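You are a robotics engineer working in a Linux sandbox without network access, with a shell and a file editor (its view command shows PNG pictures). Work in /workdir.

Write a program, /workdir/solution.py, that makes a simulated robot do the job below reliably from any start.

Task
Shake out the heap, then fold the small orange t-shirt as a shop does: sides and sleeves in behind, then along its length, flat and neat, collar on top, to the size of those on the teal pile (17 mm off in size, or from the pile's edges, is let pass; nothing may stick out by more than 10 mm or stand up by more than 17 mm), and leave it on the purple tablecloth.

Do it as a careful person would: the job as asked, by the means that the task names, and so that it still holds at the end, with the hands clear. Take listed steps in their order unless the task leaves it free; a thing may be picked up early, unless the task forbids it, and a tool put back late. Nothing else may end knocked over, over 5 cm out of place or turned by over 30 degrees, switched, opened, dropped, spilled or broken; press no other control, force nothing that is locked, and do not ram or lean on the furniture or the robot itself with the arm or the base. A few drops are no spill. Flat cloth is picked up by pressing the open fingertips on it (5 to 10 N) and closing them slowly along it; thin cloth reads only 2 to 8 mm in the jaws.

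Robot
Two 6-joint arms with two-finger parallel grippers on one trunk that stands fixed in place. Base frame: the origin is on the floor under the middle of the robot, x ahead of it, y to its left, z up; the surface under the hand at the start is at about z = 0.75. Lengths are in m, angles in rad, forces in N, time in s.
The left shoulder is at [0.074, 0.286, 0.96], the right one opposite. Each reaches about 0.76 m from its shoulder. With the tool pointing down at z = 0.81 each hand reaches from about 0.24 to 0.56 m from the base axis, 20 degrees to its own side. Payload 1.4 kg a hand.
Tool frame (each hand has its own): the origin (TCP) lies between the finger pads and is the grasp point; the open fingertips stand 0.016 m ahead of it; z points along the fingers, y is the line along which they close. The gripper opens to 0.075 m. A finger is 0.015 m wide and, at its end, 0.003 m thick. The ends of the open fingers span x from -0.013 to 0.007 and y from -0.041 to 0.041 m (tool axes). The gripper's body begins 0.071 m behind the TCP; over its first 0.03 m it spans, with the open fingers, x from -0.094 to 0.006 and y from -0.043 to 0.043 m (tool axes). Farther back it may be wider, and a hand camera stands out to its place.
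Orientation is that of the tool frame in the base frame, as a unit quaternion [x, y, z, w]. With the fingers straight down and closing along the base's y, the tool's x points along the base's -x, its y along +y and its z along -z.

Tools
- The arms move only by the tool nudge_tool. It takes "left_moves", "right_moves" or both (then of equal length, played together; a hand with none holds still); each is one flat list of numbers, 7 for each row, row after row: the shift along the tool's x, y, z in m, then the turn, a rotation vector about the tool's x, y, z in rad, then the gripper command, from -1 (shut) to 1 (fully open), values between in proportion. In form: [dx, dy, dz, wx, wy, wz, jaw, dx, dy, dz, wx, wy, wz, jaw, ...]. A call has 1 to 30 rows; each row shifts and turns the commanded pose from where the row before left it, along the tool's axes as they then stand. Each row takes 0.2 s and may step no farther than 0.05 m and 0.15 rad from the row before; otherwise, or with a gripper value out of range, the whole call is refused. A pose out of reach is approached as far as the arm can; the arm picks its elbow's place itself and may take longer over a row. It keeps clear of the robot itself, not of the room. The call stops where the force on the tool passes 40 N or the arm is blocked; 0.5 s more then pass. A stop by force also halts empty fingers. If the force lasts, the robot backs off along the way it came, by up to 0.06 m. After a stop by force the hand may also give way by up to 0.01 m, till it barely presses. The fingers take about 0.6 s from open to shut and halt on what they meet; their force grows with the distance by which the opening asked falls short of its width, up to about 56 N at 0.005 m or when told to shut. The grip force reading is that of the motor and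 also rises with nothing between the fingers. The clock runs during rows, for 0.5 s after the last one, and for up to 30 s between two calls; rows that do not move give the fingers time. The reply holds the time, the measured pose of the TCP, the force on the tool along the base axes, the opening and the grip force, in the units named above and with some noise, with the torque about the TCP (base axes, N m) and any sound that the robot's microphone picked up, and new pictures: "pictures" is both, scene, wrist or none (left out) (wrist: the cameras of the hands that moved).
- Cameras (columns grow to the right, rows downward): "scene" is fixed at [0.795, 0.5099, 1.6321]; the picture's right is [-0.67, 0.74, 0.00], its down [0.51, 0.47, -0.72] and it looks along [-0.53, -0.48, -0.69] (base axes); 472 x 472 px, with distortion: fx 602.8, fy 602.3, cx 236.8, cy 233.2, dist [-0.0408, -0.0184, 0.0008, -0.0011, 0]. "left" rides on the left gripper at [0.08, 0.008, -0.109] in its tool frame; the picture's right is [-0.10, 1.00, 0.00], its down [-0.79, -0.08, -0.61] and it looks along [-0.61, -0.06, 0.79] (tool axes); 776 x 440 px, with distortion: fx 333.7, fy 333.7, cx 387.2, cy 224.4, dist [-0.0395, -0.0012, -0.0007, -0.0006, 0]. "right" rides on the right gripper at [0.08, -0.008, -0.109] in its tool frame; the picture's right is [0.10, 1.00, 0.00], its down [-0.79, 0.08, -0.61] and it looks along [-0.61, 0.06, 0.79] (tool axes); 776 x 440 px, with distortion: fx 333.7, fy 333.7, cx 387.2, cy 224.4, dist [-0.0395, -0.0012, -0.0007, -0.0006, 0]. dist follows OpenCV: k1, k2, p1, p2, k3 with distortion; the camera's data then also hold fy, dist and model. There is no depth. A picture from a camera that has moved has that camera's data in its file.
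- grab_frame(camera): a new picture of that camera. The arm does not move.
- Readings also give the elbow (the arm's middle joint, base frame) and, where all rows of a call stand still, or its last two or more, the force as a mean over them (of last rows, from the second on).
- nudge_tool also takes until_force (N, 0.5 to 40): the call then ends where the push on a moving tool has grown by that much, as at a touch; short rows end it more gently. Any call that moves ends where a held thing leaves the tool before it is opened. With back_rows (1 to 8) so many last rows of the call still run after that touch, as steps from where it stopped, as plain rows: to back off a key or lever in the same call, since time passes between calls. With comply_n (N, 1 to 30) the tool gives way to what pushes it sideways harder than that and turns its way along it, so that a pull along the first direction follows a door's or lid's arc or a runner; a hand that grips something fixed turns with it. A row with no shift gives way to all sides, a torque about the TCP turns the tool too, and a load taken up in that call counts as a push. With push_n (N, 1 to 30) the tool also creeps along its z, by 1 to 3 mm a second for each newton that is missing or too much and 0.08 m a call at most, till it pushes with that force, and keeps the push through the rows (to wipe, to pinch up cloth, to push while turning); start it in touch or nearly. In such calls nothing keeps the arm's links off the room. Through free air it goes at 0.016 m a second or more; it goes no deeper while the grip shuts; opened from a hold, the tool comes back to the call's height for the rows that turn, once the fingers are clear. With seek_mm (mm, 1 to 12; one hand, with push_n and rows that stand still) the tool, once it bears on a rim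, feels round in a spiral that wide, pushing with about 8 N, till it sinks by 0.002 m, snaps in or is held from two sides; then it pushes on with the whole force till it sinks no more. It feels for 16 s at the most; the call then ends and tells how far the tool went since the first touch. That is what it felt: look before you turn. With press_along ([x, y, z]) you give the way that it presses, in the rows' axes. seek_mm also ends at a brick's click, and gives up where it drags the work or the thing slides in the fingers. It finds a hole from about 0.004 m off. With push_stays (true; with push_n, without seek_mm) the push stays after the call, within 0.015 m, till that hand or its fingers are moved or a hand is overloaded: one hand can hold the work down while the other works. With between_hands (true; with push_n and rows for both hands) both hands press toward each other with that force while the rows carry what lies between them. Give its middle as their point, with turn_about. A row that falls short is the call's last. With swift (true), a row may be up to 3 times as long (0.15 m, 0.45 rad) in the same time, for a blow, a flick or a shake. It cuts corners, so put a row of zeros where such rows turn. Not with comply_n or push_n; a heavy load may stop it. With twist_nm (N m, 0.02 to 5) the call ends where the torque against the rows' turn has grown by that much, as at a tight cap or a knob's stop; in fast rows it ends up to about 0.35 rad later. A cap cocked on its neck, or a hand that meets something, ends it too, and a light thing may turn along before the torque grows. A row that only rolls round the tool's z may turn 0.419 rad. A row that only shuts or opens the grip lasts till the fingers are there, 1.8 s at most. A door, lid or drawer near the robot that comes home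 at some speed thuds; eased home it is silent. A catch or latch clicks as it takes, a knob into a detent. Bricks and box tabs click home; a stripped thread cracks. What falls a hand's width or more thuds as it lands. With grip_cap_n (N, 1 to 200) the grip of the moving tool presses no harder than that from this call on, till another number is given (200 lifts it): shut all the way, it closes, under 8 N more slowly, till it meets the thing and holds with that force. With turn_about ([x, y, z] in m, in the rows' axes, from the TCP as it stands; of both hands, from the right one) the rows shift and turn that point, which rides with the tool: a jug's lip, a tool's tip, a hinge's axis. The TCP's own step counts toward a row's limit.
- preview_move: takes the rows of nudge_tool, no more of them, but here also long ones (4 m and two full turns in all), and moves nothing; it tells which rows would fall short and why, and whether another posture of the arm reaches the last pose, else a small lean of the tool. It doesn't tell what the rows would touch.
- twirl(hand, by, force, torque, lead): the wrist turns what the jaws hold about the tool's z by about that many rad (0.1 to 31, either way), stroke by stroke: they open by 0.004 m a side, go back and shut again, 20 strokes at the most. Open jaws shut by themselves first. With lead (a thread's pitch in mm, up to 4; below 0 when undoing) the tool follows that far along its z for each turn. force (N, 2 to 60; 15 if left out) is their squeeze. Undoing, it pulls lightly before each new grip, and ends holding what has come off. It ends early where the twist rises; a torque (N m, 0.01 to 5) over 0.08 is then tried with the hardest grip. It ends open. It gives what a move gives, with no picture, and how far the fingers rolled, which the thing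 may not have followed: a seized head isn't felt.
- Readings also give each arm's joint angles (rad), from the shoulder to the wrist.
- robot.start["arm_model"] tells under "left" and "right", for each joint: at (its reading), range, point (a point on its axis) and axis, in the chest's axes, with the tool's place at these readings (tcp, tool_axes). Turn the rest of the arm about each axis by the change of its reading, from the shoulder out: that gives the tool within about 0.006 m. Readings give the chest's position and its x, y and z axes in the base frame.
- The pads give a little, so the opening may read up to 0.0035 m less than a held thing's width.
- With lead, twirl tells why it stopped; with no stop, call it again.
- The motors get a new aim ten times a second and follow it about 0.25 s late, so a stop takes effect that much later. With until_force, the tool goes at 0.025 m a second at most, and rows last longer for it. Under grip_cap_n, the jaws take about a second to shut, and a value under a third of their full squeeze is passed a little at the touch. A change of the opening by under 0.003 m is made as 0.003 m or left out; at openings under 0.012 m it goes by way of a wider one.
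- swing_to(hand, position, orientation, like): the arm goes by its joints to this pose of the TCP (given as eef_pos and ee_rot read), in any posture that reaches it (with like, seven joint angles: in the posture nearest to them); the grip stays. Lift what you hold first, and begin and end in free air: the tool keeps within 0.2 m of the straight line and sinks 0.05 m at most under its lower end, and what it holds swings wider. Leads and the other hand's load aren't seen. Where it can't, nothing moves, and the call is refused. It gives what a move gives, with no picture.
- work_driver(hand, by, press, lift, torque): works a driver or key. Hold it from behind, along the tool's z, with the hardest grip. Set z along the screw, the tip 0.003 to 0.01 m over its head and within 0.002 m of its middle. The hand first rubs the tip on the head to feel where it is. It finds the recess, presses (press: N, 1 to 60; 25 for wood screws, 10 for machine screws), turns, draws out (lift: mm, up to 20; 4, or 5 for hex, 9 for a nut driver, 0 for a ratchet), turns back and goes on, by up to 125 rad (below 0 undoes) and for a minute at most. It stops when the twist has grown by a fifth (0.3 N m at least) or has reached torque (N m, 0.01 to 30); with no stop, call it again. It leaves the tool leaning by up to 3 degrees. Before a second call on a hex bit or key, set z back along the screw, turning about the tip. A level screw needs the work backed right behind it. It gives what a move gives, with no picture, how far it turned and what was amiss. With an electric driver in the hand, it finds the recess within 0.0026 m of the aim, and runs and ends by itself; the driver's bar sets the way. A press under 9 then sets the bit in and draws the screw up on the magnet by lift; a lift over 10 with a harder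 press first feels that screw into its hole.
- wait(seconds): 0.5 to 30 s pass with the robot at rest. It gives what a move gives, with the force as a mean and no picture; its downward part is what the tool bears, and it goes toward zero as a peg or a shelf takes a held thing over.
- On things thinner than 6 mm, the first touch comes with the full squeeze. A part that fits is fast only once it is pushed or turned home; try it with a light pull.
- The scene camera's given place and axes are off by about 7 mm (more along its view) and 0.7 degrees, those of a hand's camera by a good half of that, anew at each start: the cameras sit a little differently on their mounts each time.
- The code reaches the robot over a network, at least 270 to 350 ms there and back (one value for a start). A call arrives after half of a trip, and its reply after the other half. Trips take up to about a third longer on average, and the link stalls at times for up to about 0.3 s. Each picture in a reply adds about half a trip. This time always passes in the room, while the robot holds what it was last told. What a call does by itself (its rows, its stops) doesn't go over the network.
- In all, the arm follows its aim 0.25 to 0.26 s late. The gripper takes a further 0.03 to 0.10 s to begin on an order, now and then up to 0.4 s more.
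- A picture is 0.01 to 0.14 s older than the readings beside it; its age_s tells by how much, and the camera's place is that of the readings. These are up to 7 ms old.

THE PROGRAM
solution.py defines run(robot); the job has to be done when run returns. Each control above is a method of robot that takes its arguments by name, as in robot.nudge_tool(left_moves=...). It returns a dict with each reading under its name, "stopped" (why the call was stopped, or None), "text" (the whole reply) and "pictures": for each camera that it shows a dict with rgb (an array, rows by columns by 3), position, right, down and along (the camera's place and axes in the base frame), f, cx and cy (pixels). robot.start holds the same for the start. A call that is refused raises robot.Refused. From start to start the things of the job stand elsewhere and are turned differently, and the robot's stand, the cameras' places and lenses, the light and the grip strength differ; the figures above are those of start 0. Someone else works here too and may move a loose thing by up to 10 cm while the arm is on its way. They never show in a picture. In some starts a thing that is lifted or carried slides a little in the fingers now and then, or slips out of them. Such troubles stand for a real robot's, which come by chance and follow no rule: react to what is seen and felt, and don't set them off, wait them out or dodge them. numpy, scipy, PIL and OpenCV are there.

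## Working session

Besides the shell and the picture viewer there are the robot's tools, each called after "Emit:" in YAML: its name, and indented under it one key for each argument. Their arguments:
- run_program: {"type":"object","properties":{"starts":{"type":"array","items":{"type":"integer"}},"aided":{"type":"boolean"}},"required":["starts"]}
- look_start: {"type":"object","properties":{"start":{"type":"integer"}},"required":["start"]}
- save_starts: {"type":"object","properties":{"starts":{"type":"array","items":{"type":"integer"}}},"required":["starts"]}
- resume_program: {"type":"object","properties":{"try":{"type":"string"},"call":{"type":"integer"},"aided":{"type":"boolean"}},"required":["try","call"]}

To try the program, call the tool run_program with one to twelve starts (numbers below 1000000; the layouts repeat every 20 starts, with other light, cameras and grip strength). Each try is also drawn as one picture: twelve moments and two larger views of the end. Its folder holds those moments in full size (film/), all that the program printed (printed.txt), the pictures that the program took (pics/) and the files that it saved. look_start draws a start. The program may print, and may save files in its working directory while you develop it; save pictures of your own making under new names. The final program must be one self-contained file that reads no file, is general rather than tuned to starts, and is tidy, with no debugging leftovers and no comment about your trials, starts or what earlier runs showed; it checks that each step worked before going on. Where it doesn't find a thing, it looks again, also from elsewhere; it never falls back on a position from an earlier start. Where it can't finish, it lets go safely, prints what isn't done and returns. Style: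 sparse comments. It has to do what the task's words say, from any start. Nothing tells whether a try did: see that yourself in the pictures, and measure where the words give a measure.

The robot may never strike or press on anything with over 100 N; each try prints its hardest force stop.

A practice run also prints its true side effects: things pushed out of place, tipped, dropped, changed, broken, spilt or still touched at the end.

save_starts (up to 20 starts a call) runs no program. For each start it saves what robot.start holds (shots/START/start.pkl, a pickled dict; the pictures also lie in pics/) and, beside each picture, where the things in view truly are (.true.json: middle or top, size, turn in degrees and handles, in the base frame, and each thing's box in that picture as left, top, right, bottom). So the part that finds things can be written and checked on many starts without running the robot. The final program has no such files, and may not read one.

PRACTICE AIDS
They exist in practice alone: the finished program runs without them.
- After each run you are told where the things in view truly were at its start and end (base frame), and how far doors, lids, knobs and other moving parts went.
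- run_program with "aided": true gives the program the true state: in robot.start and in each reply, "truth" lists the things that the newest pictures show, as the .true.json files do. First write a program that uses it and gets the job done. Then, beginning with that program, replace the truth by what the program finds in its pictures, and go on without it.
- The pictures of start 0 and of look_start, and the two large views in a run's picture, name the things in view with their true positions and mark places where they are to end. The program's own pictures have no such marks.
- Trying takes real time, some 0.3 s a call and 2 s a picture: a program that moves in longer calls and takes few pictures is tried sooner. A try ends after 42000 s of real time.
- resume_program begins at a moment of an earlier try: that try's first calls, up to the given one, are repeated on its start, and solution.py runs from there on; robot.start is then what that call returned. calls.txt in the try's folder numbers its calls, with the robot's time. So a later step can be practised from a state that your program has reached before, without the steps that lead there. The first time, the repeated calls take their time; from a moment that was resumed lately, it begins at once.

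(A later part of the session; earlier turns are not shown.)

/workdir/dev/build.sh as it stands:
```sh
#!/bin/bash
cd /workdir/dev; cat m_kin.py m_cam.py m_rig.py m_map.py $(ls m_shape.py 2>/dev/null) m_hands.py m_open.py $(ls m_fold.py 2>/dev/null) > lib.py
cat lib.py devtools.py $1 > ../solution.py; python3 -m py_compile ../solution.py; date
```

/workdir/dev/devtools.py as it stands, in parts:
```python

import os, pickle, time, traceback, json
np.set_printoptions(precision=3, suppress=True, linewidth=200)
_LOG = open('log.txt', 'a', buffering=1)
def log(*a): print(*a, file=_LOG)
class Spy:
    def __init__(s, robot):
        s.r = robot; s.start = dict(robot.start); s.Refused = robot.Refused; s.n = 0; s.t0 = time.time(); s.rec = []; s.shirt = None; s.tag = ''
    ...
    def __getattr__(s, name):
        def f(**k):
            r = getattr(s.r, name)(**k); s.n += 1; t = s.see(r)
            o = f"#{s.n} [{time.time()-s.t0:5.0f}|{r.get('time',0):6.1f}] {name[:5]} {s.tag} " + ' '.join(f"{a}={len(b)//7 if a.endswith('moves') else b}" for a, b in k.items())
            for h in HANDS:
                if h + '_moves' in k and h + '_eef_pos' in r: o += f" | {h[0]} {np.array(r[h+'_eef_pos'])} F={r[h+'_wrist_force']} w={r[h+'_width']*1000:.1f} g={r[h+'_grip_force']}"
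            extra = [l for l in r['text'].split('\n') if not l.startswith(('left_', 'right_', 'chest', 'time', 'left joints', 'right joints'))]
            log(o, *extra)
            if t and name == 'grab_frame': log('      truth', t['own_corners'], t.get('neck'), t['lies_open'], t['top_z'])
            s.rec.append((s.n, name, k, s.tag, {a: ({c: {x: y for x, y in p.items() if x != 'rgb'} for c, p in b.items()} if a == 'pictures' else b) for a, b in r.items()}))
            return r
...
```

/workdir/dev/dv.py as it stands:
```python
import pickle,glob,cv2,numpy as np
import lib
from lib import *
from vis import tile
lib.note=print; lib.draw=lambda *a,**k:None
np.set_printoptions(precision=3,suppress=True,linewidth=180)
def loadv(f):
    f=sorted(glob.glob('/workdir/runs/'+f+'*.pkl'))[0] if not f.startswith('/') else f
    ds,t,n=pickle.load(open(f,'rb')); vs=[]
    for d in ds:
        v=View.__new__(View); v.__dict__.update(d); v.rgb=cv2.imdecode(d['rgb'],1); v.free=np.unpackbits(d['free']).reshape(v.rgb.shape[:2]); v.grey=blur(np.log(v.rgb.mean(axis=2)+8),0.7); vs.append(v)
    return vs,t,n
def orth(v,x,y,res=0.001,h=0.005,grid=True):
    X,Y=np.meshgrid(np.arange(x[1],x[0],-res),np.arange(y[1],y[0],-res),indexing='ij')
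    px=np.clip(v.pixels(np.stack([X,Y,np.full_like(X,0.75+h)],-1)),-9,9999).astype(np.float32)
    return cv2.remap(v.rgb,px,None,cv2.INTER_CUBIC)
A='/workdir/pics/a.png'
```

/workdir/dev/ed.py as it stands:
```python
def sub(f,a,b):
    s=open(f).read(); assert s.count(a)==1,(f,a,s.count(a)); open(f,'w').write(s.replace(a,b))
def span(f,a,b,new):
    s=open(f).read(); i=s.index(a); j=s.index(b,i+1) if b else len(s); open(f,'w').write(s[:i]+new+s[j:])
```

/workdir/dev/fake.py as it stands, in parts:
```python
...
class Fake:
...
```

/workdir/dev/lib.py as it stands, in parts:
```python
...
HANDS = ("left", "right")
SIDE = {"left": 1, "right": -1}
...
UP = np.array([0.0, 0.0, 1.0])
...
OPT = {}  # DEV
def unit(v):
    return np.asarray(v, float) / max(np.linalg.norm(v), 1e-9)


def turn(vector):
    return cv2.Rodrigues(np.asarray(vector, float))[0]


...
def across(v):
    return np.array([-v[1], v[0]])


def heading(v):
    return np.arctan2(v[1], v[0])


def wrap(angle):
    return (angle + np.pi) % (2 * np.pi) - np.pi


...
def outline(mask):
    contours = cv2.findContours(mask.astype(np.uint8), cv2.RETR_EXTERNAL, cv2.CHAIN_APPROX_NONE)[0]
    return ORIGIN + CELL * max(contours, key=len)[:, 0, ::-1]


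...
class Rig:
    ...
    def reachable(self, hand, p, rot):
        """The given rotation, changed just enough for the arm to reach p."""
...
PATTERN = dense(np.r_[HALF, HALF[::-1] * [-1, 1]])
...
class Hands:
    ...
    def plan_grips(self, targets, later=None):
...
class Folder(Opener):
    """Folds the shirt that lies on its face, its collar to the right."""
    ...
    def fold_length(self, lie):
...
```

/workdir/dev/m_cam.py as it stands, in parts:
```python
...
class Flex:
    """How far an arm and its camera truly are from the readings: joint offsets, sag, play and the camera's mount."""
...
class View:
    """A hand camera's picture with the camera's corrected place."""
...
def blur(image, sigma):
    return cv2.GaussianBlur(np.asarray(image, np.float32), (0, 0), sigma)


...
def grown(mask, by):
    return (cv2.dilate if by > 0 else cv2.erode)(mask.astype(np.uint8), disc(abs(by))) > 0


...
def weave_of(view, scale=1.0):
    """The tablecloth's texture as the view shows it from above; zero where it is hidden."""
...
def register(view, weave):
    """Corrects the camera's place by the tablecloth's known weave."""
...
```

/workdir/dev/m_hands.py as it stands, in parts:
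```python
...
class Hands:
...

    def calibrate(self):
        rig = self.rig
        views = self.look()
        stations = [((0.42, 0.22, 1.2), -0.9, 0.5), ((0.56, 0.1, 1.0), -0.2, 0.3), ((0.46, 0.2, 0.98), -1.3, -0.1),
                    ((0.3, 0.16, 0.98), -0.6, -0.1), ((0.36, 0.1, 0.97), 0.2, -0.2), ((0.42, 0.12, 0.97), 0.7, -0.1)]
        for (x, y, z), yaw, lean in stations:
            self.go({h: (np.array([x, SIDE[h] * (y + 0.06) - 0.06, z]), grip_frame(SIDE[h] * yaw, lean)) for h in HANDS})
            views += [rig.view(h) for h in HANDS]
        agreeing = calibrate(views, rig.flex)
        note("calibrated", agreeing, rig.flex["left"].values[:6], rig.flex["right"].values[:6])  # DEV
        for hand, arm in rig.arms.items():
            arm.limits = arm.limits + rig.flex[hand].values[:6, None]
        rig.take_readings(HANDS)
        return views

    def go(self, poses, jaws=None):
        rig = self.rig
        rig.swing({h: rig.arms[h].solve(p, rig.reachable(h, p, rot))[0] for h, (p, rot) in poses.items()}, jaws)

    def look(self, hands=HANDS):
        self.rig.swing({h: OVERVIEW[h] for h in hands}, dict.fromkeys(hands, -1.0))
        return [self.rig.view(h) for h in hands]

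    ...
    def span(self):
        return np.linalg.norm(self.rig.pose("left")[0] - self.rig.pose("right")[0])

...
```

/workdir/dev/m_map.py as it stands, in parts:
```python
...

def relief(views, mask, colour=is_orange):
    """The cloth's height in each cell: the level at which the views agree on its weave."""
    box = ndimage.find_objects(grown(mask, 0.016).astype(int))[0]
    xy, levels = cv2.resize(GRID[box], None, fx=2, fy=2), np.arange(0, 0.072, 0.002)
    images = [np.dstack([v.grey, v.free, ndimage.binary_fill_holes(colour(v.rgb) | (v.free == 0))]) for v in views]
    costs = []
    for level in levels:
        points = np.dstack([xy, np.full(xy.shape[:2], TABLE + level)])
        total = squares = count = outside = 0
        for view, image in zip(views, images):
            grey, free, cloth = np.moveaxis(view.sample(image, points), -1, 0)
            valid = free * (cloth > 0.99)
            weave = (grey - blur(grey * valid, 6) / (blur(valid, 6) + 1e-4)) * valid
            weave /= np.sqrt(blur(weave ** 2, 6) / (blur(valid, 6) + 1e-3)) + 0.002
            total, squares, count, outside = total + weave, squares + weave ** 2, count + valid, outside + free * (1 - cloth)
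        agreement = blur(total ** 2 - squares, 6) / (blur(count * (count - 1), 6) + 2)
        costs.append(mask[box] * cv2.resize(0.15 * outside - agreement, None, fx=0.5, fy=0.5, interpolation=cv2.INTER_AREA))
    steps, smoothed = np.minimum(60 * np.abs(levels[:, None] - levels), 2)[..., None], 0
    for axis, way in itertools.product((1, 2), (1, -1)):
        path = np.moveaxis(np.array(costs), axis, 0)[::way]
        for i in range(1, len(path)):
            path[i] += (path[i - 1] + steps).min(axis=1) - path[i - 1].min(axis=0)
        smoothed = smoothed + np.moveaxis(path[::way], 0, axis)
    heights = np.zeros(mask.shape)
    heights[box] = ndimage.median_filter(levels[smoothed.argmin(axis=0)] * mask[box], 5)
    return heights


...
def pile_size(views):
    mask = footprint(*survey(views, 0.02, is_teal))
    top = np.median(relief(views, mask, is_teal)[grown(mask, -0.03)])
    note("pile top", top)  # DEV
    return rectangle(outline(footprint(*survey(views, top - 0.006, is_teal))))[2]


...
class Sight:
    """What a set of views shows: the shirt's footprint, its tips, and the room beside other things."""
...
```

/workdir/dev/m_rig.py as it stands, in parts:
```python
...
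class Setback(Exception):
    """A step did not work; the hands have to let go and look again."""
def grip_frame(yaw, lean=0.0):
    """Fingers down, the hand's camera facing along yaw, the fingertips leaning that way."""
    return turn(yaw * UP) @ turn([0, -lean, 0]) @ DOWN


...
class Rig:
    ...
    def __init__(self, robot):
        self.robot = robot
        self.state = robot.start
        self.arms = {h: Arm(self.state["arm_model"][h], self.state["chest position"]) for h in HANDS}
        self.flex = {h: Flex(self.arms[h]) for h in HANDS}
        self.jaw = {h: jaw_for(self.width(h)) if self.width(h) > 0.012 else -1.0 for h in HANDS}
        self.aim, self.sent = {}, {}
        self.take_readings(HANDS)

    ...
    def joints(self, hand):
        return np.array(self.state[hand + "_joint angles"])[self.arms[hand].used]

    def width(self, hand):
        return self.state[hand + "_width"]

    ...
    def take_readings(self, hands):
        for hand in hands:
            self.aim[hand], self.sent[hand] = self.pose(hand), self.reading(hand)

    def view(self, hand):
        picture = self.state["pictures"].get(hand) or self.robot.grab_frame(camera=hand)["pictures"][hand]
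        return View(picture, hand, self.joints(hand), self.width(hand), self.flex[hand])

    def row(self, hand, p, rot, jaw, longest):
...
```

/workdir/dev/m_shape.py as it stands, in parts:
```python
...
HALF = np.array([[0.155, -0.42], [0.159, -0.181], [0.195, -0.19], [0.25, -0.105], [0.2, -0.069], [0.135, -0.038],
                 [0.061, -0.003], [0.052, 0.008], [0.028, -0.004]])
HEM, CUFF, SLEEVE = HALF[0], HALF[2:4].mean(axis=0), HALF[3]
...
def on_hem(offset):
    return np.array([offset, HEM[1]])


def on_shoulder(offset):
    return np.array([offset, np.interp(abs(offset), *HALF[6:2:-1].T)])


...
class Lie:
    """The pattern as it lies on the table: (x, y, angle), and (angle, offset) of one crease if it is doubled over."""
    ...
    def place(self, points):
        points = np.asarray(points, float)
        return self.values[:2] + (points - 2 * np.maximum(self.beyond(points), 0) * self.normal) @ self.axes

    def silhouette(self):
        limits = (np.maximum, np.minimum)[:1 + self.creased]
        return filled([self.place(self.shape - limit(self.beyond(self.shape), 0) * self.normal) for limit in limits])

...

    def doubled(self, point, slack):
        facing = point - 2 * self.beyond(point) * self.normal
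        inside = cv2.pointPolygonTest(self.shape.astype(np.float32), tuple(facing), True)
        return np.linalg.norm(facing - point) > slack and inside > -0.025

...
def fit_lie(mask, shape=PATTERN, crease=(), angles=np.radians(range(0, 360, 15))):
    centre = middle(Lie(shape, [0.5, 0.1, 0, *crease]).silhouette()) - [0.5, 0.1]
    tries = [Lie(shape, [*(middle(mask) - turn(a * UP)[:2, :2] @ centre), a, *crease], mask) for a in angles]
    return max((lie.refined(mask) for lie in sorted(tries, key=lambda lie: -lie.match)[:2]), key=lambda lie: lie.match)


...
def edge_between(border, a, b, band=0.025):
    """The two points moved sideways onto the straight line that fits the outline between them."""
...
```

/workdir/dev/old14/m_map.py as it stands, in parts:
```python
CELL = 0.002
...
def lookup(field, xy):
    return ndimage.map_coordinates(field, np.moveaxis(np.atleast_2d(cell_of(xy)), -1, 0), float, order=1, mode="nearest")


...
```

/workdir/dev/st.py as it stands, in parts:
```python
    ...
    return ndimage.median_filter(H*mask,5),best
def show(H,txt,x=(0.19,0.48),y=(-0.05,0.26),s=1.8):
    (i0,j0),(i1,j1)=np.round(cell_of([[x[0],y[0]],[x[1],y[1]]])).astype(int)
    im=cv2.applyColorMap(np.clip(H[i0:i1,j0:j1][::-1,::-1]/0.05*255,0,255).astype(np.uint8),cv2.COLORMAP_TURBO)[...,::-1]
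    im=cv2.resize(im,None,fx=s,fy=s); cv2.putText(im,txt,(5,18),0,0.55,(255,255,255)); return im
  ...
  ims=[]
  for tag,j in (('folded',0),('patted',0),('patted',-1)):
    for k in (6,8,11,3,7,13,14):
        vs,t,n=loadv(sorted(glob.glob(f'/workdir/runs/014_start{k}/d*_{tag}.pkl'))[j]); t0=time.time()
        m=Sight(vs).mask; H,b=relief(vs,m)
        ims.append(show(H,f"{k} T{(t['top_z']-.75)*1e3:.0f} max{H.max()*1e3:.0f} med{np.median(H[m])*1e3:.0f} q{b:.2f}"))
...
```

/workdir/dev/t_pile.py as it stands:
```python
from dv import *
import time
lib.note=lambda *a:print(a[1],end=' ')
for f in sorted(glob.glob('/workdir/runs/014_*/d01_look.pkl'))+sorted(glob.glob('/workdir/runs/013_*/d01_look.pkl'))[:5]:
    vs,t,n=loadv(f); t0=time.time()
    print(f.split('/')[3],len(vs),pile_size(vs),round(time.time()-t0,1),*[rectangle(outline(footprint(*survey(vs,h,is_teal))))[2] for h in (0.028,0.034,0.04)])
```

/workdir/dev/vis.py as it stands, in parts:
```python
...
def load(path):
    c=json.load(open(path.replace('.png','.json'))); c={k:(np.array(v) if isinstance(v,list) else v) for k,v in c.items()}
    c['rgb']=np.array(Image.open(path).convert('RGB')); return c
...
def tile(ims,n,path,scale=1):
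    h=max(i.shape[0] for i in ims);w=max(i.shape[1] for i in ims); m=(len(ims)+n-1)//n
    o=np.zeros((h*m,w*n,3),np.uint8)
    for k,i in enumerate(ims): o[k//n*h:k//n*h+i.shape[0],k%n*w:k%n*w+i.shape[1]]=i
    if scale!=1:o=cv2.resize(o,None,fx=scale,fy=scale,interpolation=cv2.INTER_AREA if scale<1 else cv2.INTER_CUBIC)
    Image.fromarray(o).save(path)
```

```bash
cd /workdir/dev; python3 - <<'E'
from ed import *
sub('dv.py',"    return vs,t,n","""    import os
    run,k=f.split('/')[3].split('_start'); c=f'/workdir/dev/cal/{run}_{k}'; P=None
    if 'd01_' in f and os.path.exists(c+'.pkl'): P=pickle.load(open(c+'.pkl','rb'))[2]
    elif os.path.exists(c+'_later.pkl'): P=pickle.load(open(c+'_later.pkl','rb'))[f]
    for v,p in zip(vs,P or []): v.position,v.axes=p[3:]
    return vs,t,n""")
sub('m_rig.py',"""        return View(picture, hand, self.joints(hand), self.width(hand), self.flex[hand])
""","""        view = View(picture, hand, self.joints(hand), self.width(hand), self.flex[hand])
        if self.weave is not None:
            register(view, self.weave)
        return view
""")
sub('m_rig.py',"        self.aim, self.sent = {}, {}\n","        self.aim, self.sent, self.weave = {}, {}, None\n")
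span('m_hands.py',"    def calibrate(self):","    def go(self",'''    def calibrate(self):
        rig = self.rig
        stations = [((0.42, 0.22, 1.2), -0.9, 0.2), ((0.56, 0.1, 1.0), -0.2, 0.3), ((0.46, 0.2, 0.98), -1.5, -0.1),
                    ((0.3, 0.16, 0.98), -0.6, -0.1), ((0.36, 0.1, 0.97), 0.2, -0.2), ((0.42, 0.12, 0.97), 0.7, -0.1)]
        for higher in (0, 0.03, 0.06):
            views = self.look()
            for (x, y, z), yaw, lean in stations:
                self.go({h: (np.array([x, SIDE[h] * (y + 0.06) - 0.06, z + higher]), grip_frame(SIDE[h] * yaw, lean)) for h in HANDS})
                views += [rig.view(h) for h in HANDS]
            if calibrate(views, rig.flex) > 0.6:
                break
            rig.flex = {h: Flex(rig.arms[h]) for h in HANDS}
        else:
            raise Setback("the hands' cameras do not agree on the tablecloth")
        weaves = [weave_of(view) for view in views]
        rig.weave = np.float32(sum(weaves) / np.maximum(np.count_nonzero(weaves, axis=0), 1))
        for hand, arm in rig.arms.items():
            arm.limits = arm.limits + rig.flex[hand].values[:6, None]
        rig.take_readings(HANDS)
        return views

''')
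sub('m_map.py',"top - 0.006","top - 0.008")
E
./build.sh e8.py; sed -i 's/,\*\[rectangle.*$/)/' t_pile.py; python3 t_pile.py; python3 - <<'E'
from ed import *
span('st.py','def relief','def show','')
sub('st.py','H,b=relief(vs,m)','H=relief(vs,m); b=0; m=grown(m,-0.006)')
sub('st.py','H.max()','H[m].max()')
sub('st.py',",('patted',-1)","")
E
python3 st.py
```

```text
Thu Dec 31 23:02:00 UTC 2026
0.036000000000000004 014_start10 14 [0.185 0.227] 8.8
0.036000000000000004 014_start11 14 [0.184 0.234] 9.0
0.036000000000000004 014_start13 14 [0.183 0.236] 7.7
0.036000000000000004 014_start14 14 [0.186 0.228] 9.3
0.036000000000000004 014_start2 14 [0.185 0.237] 7.3
0.036000000000000004 014_start3 14 [0.185 0.235] 7.9
0.036000000000000004 014_start4 14 [0.187 0.233] 9.7
0.036000000000000004 014_start5 14 [0.187 0.226] 9.0
0.036000000000000004 014_start6 14 [0.182 0.235] 7.8
0.036000000000000004 014_start7 14 [0.182 0.237] 8.0
0.036000000000000004 014_start8 14 [0.184 0.238] 7.1
0.036000000000000004 014_start9 14 [0.185 0.232] 8.6
0.036000000000000004 013_start0 14 [0.186 0.23 ] 8.6
0.036000000000000004 013_start1 14 [0.187 0.233] 7.5
0.034 013_start10 14 [0.186 0.227] 7.6
0.036000000000000004 013_start11 14 [0.185 0.234] 7.6
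0.036000000000000004 013_start12 14 [0.183 0.232] 8.4
2.3172566890716553
```

View /workdir/pics/a.png

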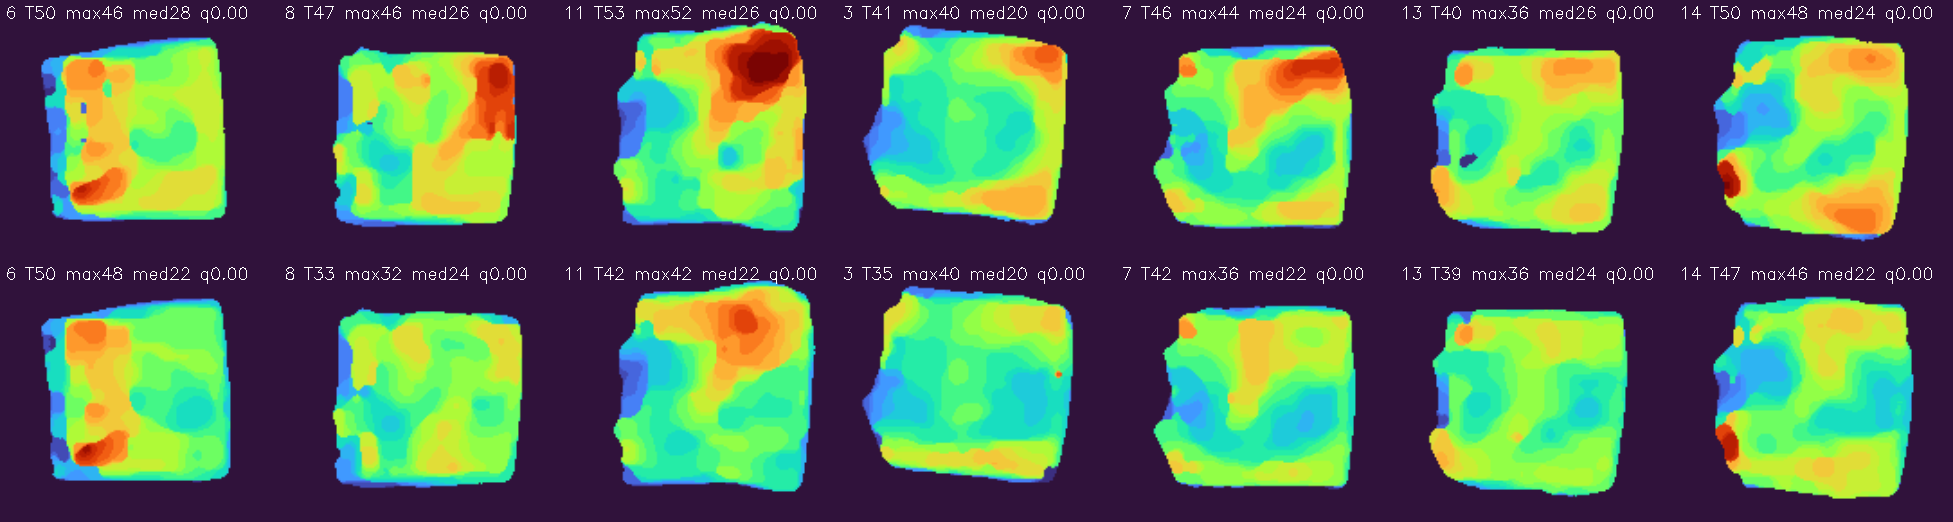

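```bash
cd /workdir/dev; python3 - <<'E'
from ed import *
sub('m_map.py',"top - 0.008","top - 0.007")
sub('m_shape.py',"    def doubled(self",'''    def around(self, point, radius, mask):
        """The lie shifted and turned so that its outline fits best near this point of the pattern."""
        depth = CELL * blur(ndimage.distance_transform_edt(mask) - ndimage.distance_transform_edt(~mask) + 0.5 - mask, 1)
        outer = lookup(grown(self.silhouette(), -0.006), self.place(self.shape)) < 0.5
        near, pivot = self.shape[outer & (np.linalg.norm(self.shape - point, axis=1) < radius)], self.place(point)

        def moved(change):
            origin = pivot + change[:2] + turn(10 * change[2] * UP)[:2, :2] @ (self.values[:2] - pivot)
            return Lie(self.shape, [*origin, self.values[2] + 10 * change[2], *self.values[3:]])

        return moved(least_squares(lambda c: np.r_[lookup(depth, moved(c).place(near)), 0.15 * c], np.zeros(3),
                                   loss="soft_l1", f_scale=0.003, x_scale=0.01).x)

    def doubled(self''')
E
./build.sh e8.py; cat > t_loc.py <<'E'
from dv import *
import sys
ims=[]
for k in sys.argv[2].split(','):
    for f in sorted(glob.glob(f'/workdir/runs/{sys.argv[1]}_start{k}/d*_look.pkl'))[-2:]:
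        vs,t,n=loadv(f); S=Sight(vs); lie=max((fit_lie(S.mask,crease=(a,0.11)) for a in (0,np.pi)),key=lambda l:l.match); far=-np.sign(lie.normal[0])
        hem=lie.around(HEM*[far,1],0.09,S.mask); top=lie.around([0.04*far,0],0.14,S.mask)
        line=lie.values[:2]+np.array([[-far*lie.offset,HEM[1]],[-far*lie.offset,-0.03]])@lie.axes
        try: e=edge_between(S.border,*line,0.04)
        except Setback: continue
        nrm=unit(across(e[1]-e[0])); g=edge_between(S.border,hem.place(HEM*[far,1]),lie.place(HALF[1]*[far,1]),0.03)
        print(k,f[-12:-9],round(lie.match,3),'neck %.3f'%((top.values[:2]-e[0])@nrm),'far',(g-e[0])@nrm,'ang',[round(float(np.degrees(wrap(l.values[2]-heading(nrm)-np.pi)))) for l in (top,hem)],t['lies_open'],t['top_z'])
        im=orth(vs[0],(0.18,0.64),(-0.3,0.27),0.002,0.006).copy(); px=lambda p:(int((0.27-p[1])/0.002),int((0.64-p[0])/0.002)); im[:,:150]=orth(vs[1],(0.18,0.64),(-0.3,0.27),0.002,0.006)[:,:150]
        for l,c in ((lie,(255,255,255)),(hem,(0,255,0))): cv2.circle(im,px(l.place(on_hem(far*0.1))),3,c,1)
        for l,c in ((lie,(255,255,255)),(top,(0,255,0))): cv2.circle(im,px(l.place(on_shoulder(far*0.1))),3,c,1); cv2.circle(im,px(l.values[:2]),2,c,1)
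        cv2.putText(im,f"{k} {f[-12:-9]}",(5,15),0,0.5,(255,255,255)); ims.append(im)
tile(ims,6,A,1)
E
python3 t_loc.py 014 2,3,4,5,6,7,8,9,10,11,13,14
```

```text
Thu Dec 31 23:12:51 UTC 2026
2 d08 0.965 neck 0.087 far [0.268 0.272] ang [-9, 2] 0.78 0.777
2 d09 0.949 neck 0.081 far [0.266 0.255] ang [-10, -5] 0.76 0.78
3 d12 0.887 neck 0.073 far [0.23 0.25] ang [-15, 11] 0.7 0.783
3 d13 0.975 neck 0.097 far [0.273 0.26 ] ang [0, -2] 0.79 0.774
4 d05 0.968 neck 0.087 far [0.269 0.253] ang [-3, -2] 0.77 0.774
4 d06 0.959 neck 0.115 far [0.243 0.259] ang [1, 0] 0.78 0.772
5 d06 0.899 neck 0.146 far [0.198 0.288] ang [4, 22] 0.75 0.785
5 d07 0.96 neck 0.084 far [0.278 0.264] ang [-7, 3] 0.8 0.773
6 d05 0.96 neck 0.086 far [0.284 0.264] ang [-5, -3] 0.79 0.771
6 d06 0.965 neck 0.097 far [0.271 0.259] ang [-4, -2] 0.78 0.777
7 d07 0.911 neck 0.121 far [0.246 0.291] ang [-4, 10] 0.79 0.779
7 d08 0.97 neck 0.085 far [0.275 0.265] ang [-8, -1] 0.78 0.773
8 d08 0.951 neck 0.142 far [0.287 0.3  ] ang [-5, 4] 0.87 0.771
8 d09 0.964 neck 0.085 far [0.266 0.254] ang [-6, -2] 0.77 0.773
9 d10 0.956 neck 0.125 far [0.287 0.291] ang [-4, 3] 0.83 0.773
9 d11 0.966 neck 0.104 far [0.254 0.259] ang [1, 2] 0.77 0.776
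10 d06 0.963 neck 0.088 far [0.285 0.265] ang [-7, 0] 0.81 0.78
10 d07 0.959 neck 0.095 far [0.255 0.231] ang [-2, -4] 0.75 0.779
11 d05 0.976 neck 0.100 far [0.292 0.276] ang [-6, -1] 0.82 0.776
11 d06 0.958 neck 0.088 far [0.24  0.241] ang [-3, -1] 0.72 0.789
13 d06 0.944 neck 0.134 far [0.262 0.287] ang [-1, 4] 0.82 0.774
13 d07 0.97 neck 0.062 far [0.252 0.233] ang [-8, -4] 0.72 0.779
14 d05 0.968 neck 0.096 far [0.289 0.263] ang [-6, -12] 0.8 0.785
14 d06 0.922 neck 0.087 far [0.236 0.226] ang [1, -4] 0.69 0.78
```

View /workdir/pics/a.png

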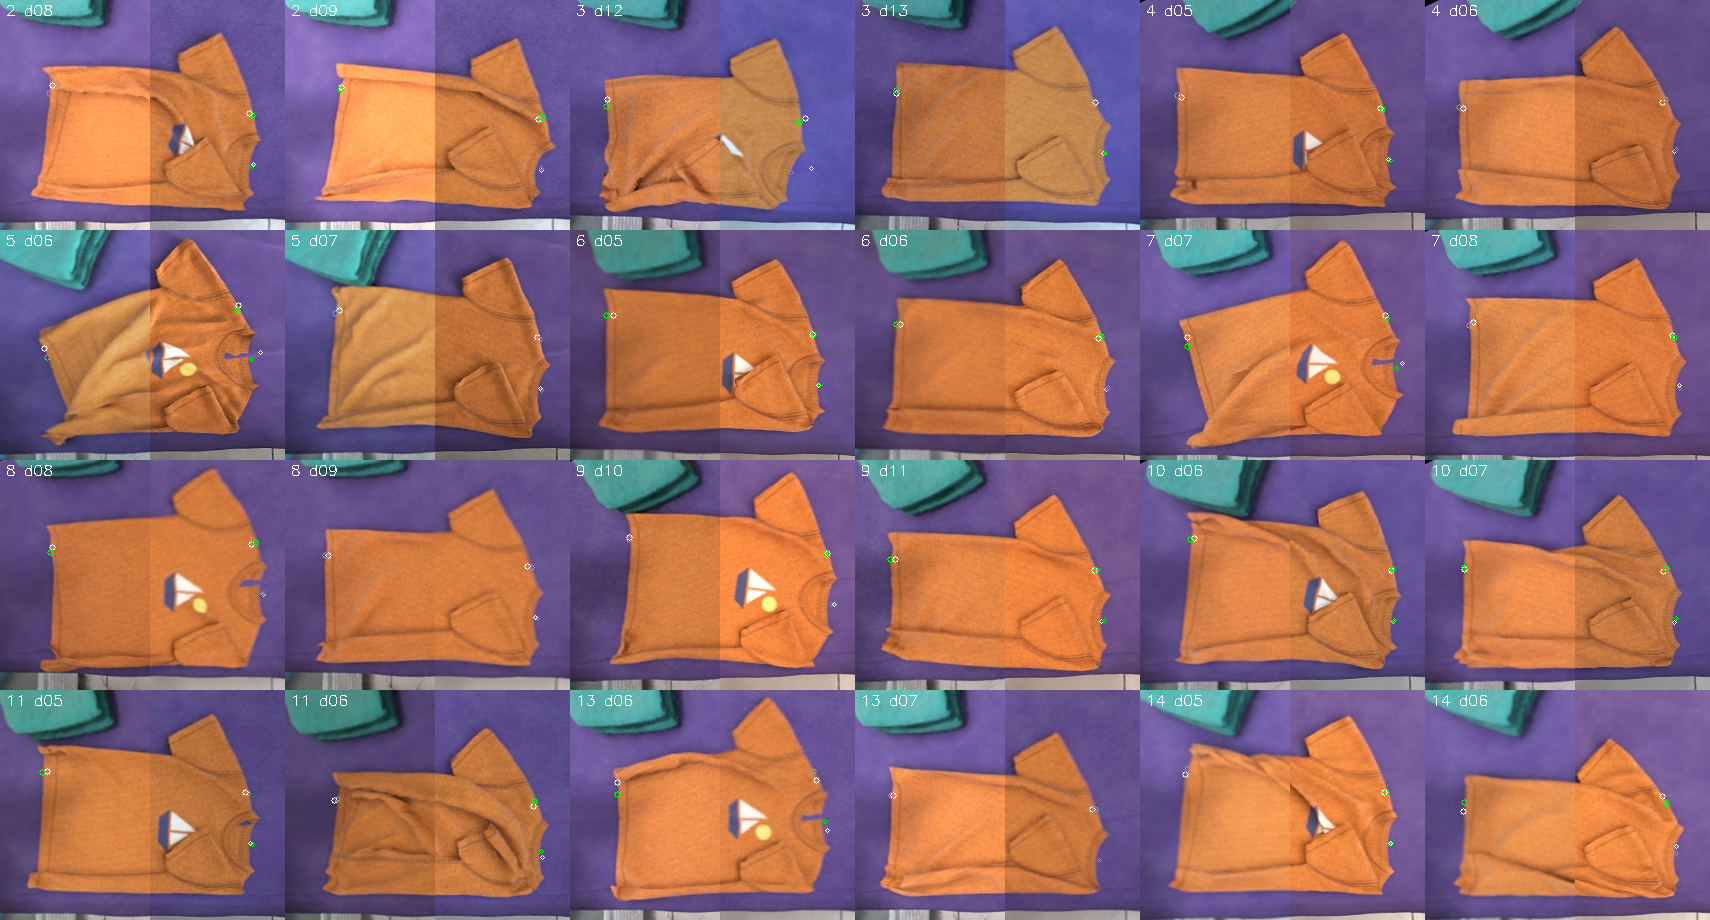

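```bash
cd /workdir/dev; cat > t_reach.py <<'E'
from fake import *
from lib import *
import sys
np.set_printoptions(suppress=True,precision=3)
OPT.update(top_in=0.015, top_skew=(0.2,2.45), top_twist=(0,0), top_bite=(0.013,0.012), top_open=0.03, top_h=0.06, top_spare=0.02, top_tilt=(0,0), top_sweep=0.035, top_rest=0.02)
w=Folder(Fake(0,False))
class Done(Exception): pass
def take(targets,later,**k):
    cost,poses=w.plan_grips(targets,later)
    if poses is None: raise Done('   ---   ')
    o=f'{cost:.2f}'
    for h in HANDS:
        r=poses[h][1]; p,e=later(h,*poses[h])[-3]; e=w.rig.reachable(h,p,e); o+=f' {h[0]}{np.degrees(heading(-r[:,0])):.0f}/{np.degrees(np.arccos(-r[2,2])):.0f}>{np.degrees(np.arccos(-e[2,2])):.0f}'
    raise Done(o)
w.take=take
for y in map(float,sys.argv[1:]):
  o=f'{y}'
  for x in (0.21,0.22,0.23,0.245,0.26):
    lie=Lie(np.c_[np.clip(PATTERN[:,0],-0.093,0.093),PATTERN[:,1]],[x+0.093,y,np.pi])
    class S: mask=lie.silhouette(); border=outline(mask); room=np.ones(mask.shape)
    w.sight=S
    try: w.fold_length(lie)
    except Done as e: o+=f' | {e}'
  print(o)
E
python3 t_reach.py -0.19 -0.205 -0.22 > /tmp/a.txt & python3 t_reach.py -0.235 -0.25 -0.265; wait; cat /tmp/a.txt; grep -h "^again" ../runs/014_*/log.txt | tr '\n' ' '; python3 - <<'E'
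import json,numpy as np
for k in range(20):
    t=[t for c in ('scene','left','right') for t in json.load(open(f'/workdir/shots/{k}/pics/000_{c}.true.json'))['things'] if 'teal' in t['name']][-1]
    a=np.radians(t['yaw']); R=np.array([[np.cos(a),np.sin(a)],[-np.sin(a),np.cos(a)]]); C=np.array(t['centre'][:2])+np.array([[1,1],[1,-1],[-1,-1],[-1,1]])*[0.0945,0.1145]@R
    C=C[np.argsort(C[:,0])[:2]]; print(k,C[np.argsort(C[:,1])].round(2).tolist(),end='; ')
E
```

```text
-0.235 |    ---    | 1.31 l-99/38>38 r40/10>22 | 0.86 l-79/38>38 r50/0>22 | 0.87 l-79/38>38 r50/10>26 | 0.72 l-69/38>38 r50/10>28
-0.25 |    ---    | 0.98 l-89/38>38 r40/10>18 | 0.88 l-79/38>38 r50/10>20 | 0.66 l-69/38>38 r50/10>22 | 0.74 l-69/38>38 r50/10>24
-0.265 |    ---    | 1.20 l-99/38>38 r40/10>16 | 0.81 l-79/38>38 r50/10>18 | 0.82 l-79/38>38 r50/10>20 | 0.67 l-69/38>38 r50/10>22
-0.19 |    ---    | 1.14 l-89/38>38 r40/10>30 | 0.96 l-79/38>38 r50/10>32 | 0.77 l-69/38>38 r50/10>34 | 0.86 l-69/38>38 r50/10>36
-0.205 |    ---    | 1.33 l-99/38>38 r40/10>27 | 0.92 l-79/38>38 r50/10>28 | 0.90 l-79/38>38 r60/27>31 | 0.80 l-69/38>38 r50/10>34
-0.22 |    ---    | 1.04 l-89/38>38 r40/10>25 | 0.93 l-79/38>38 r50/10>26 | 0.71 l-69/38>38 r50/10>28 | 0.80 l-69/38>38 r50/10>30
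again 0.931 [ 0.301 -0.228  3.115] again 0.928 [ 0.333 -0.243  3.14 ] again 0.973 [ 0.319 -0.217  3.125] again 0.96 [ 0.319 -0.229  3.111] again 0.903 [ 0.302 -0.241  3.047] again 0.956 [ 0.33  -0.22   3.137] again 0.942 [ 0.304 -0.223  3.103] again 0.97 [ 0.326 -0.226  3.137] again 0.96 [ 0.332 -0.233  3.15 ] again 0.941 [ 0.31  -0.228  3.112] again 0.838 [ 0.308 -0.227  3.043] Traceback (most recent call last):
  File "<stdin>", line 3, in <module>
IndexError: list index out of range
```

```bash
cd /workdir/dev; for k in 3 4 6 7 8 10; do grep -A12 "^line" ../runs/014_start$k/log.txt | grep -E "^(line|  hover)" | head -3 | sed 's/  hover//; s/\[[^]]*\] [01]\.[0-9]* yaw/yaw/' | tr '\n' ' '; echo; done; python3 - <<'E'
import json,numpy as np
for k in range(20):
    t=[t for c in ('scene','left','right') for t in json.load(open(f'/workdir/shots/{k}/pics/000_{c}.true.json'))['things'] if 'teal' in t['name']]
    if not t: continue
    t=t[-1]; a=np.radians(t['yaw']); R=np.array([[np.cos(a),np.sin(a)],[-np.sin(a),np.cos(a)]]); C=np.array(t['centre'][:2])+np.array([[1,1],[1,-1],[-1,-1],[-1,1]])*[0.0945,0.1145]@R
    C=C[np.argsort(C[:,0])[:2]]; print(k,*C[np.argsort(C[:,1])].round(2).ravel(),end='; ')
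E
```

```text
line [ 0.238  0.196  0.236 -0.194] [0.106 0.101]  left [0.496 0.174] yaw -91 out -1 lean 0  right [ 0.57  -0.116] yaw 79 out -1 lean 33 
line [ 0.233  0.19   0.226 -0.201] [0.088 0.108]  left [0.468 0.179] yaw -78 out 2 lean 0  right [ 0.57  -0.106] yaw 72 out 2 lean 27 
line [ 0.232  0.193  0.227 -0.197] [0.112 0.097]  left [0.486 0.161] yaw -93 out -3 lean 0  right [ 0.564 -0.129] yaw -93 out -3 lean -20 
line [ 0.229  0.188  0.235 -0.203] [0.122 0.094]  left [0.492 0.155] yaw -93 out -3 lean 0  right [ 0.568 -0.141] yaw -93 out -3 lean -10 
line [ 0.232  0.192  0.235 -0.198] [0.105 0.09 ]  left [0.482 0.167] yaw -92 out -2 lean 0  right [ 0.562 -0.13 ] yaw 78 out -2 lean 27 
line [ 0.223  0.193  0.224 -0.197] [0.093 0.09 ]  left [0.464 0.174] yaw -90 out 0 lean 10  right [ 0.552 -0.108] yaw 70 out 0 lean 20 
1 0.57 0.06 0.62 0.25; 2 0.59 0.04 0.61 0.23; 3 0.57 0.05 0.6 0.24; 4 0.63 -0.08 0.54 0.09; 5 0.51 0.09 0.59 0.26; 6 0.57 0.01 0.54 0.19; 7 0.59 0.0 0.55 0.19; 9 0.59 -0.02 0.52 0.15; 10 0.52 0.03 0.58 0.21; 11 0.58 0.04 0.54 0.23; 12 0.59 -0.01 0.53 0.17; 17 0.53 0.02 0.54 0.2; 18 0.51 0.08 0.6 0.24; 19 0.6 -0.01 0.55 0.17; 
```

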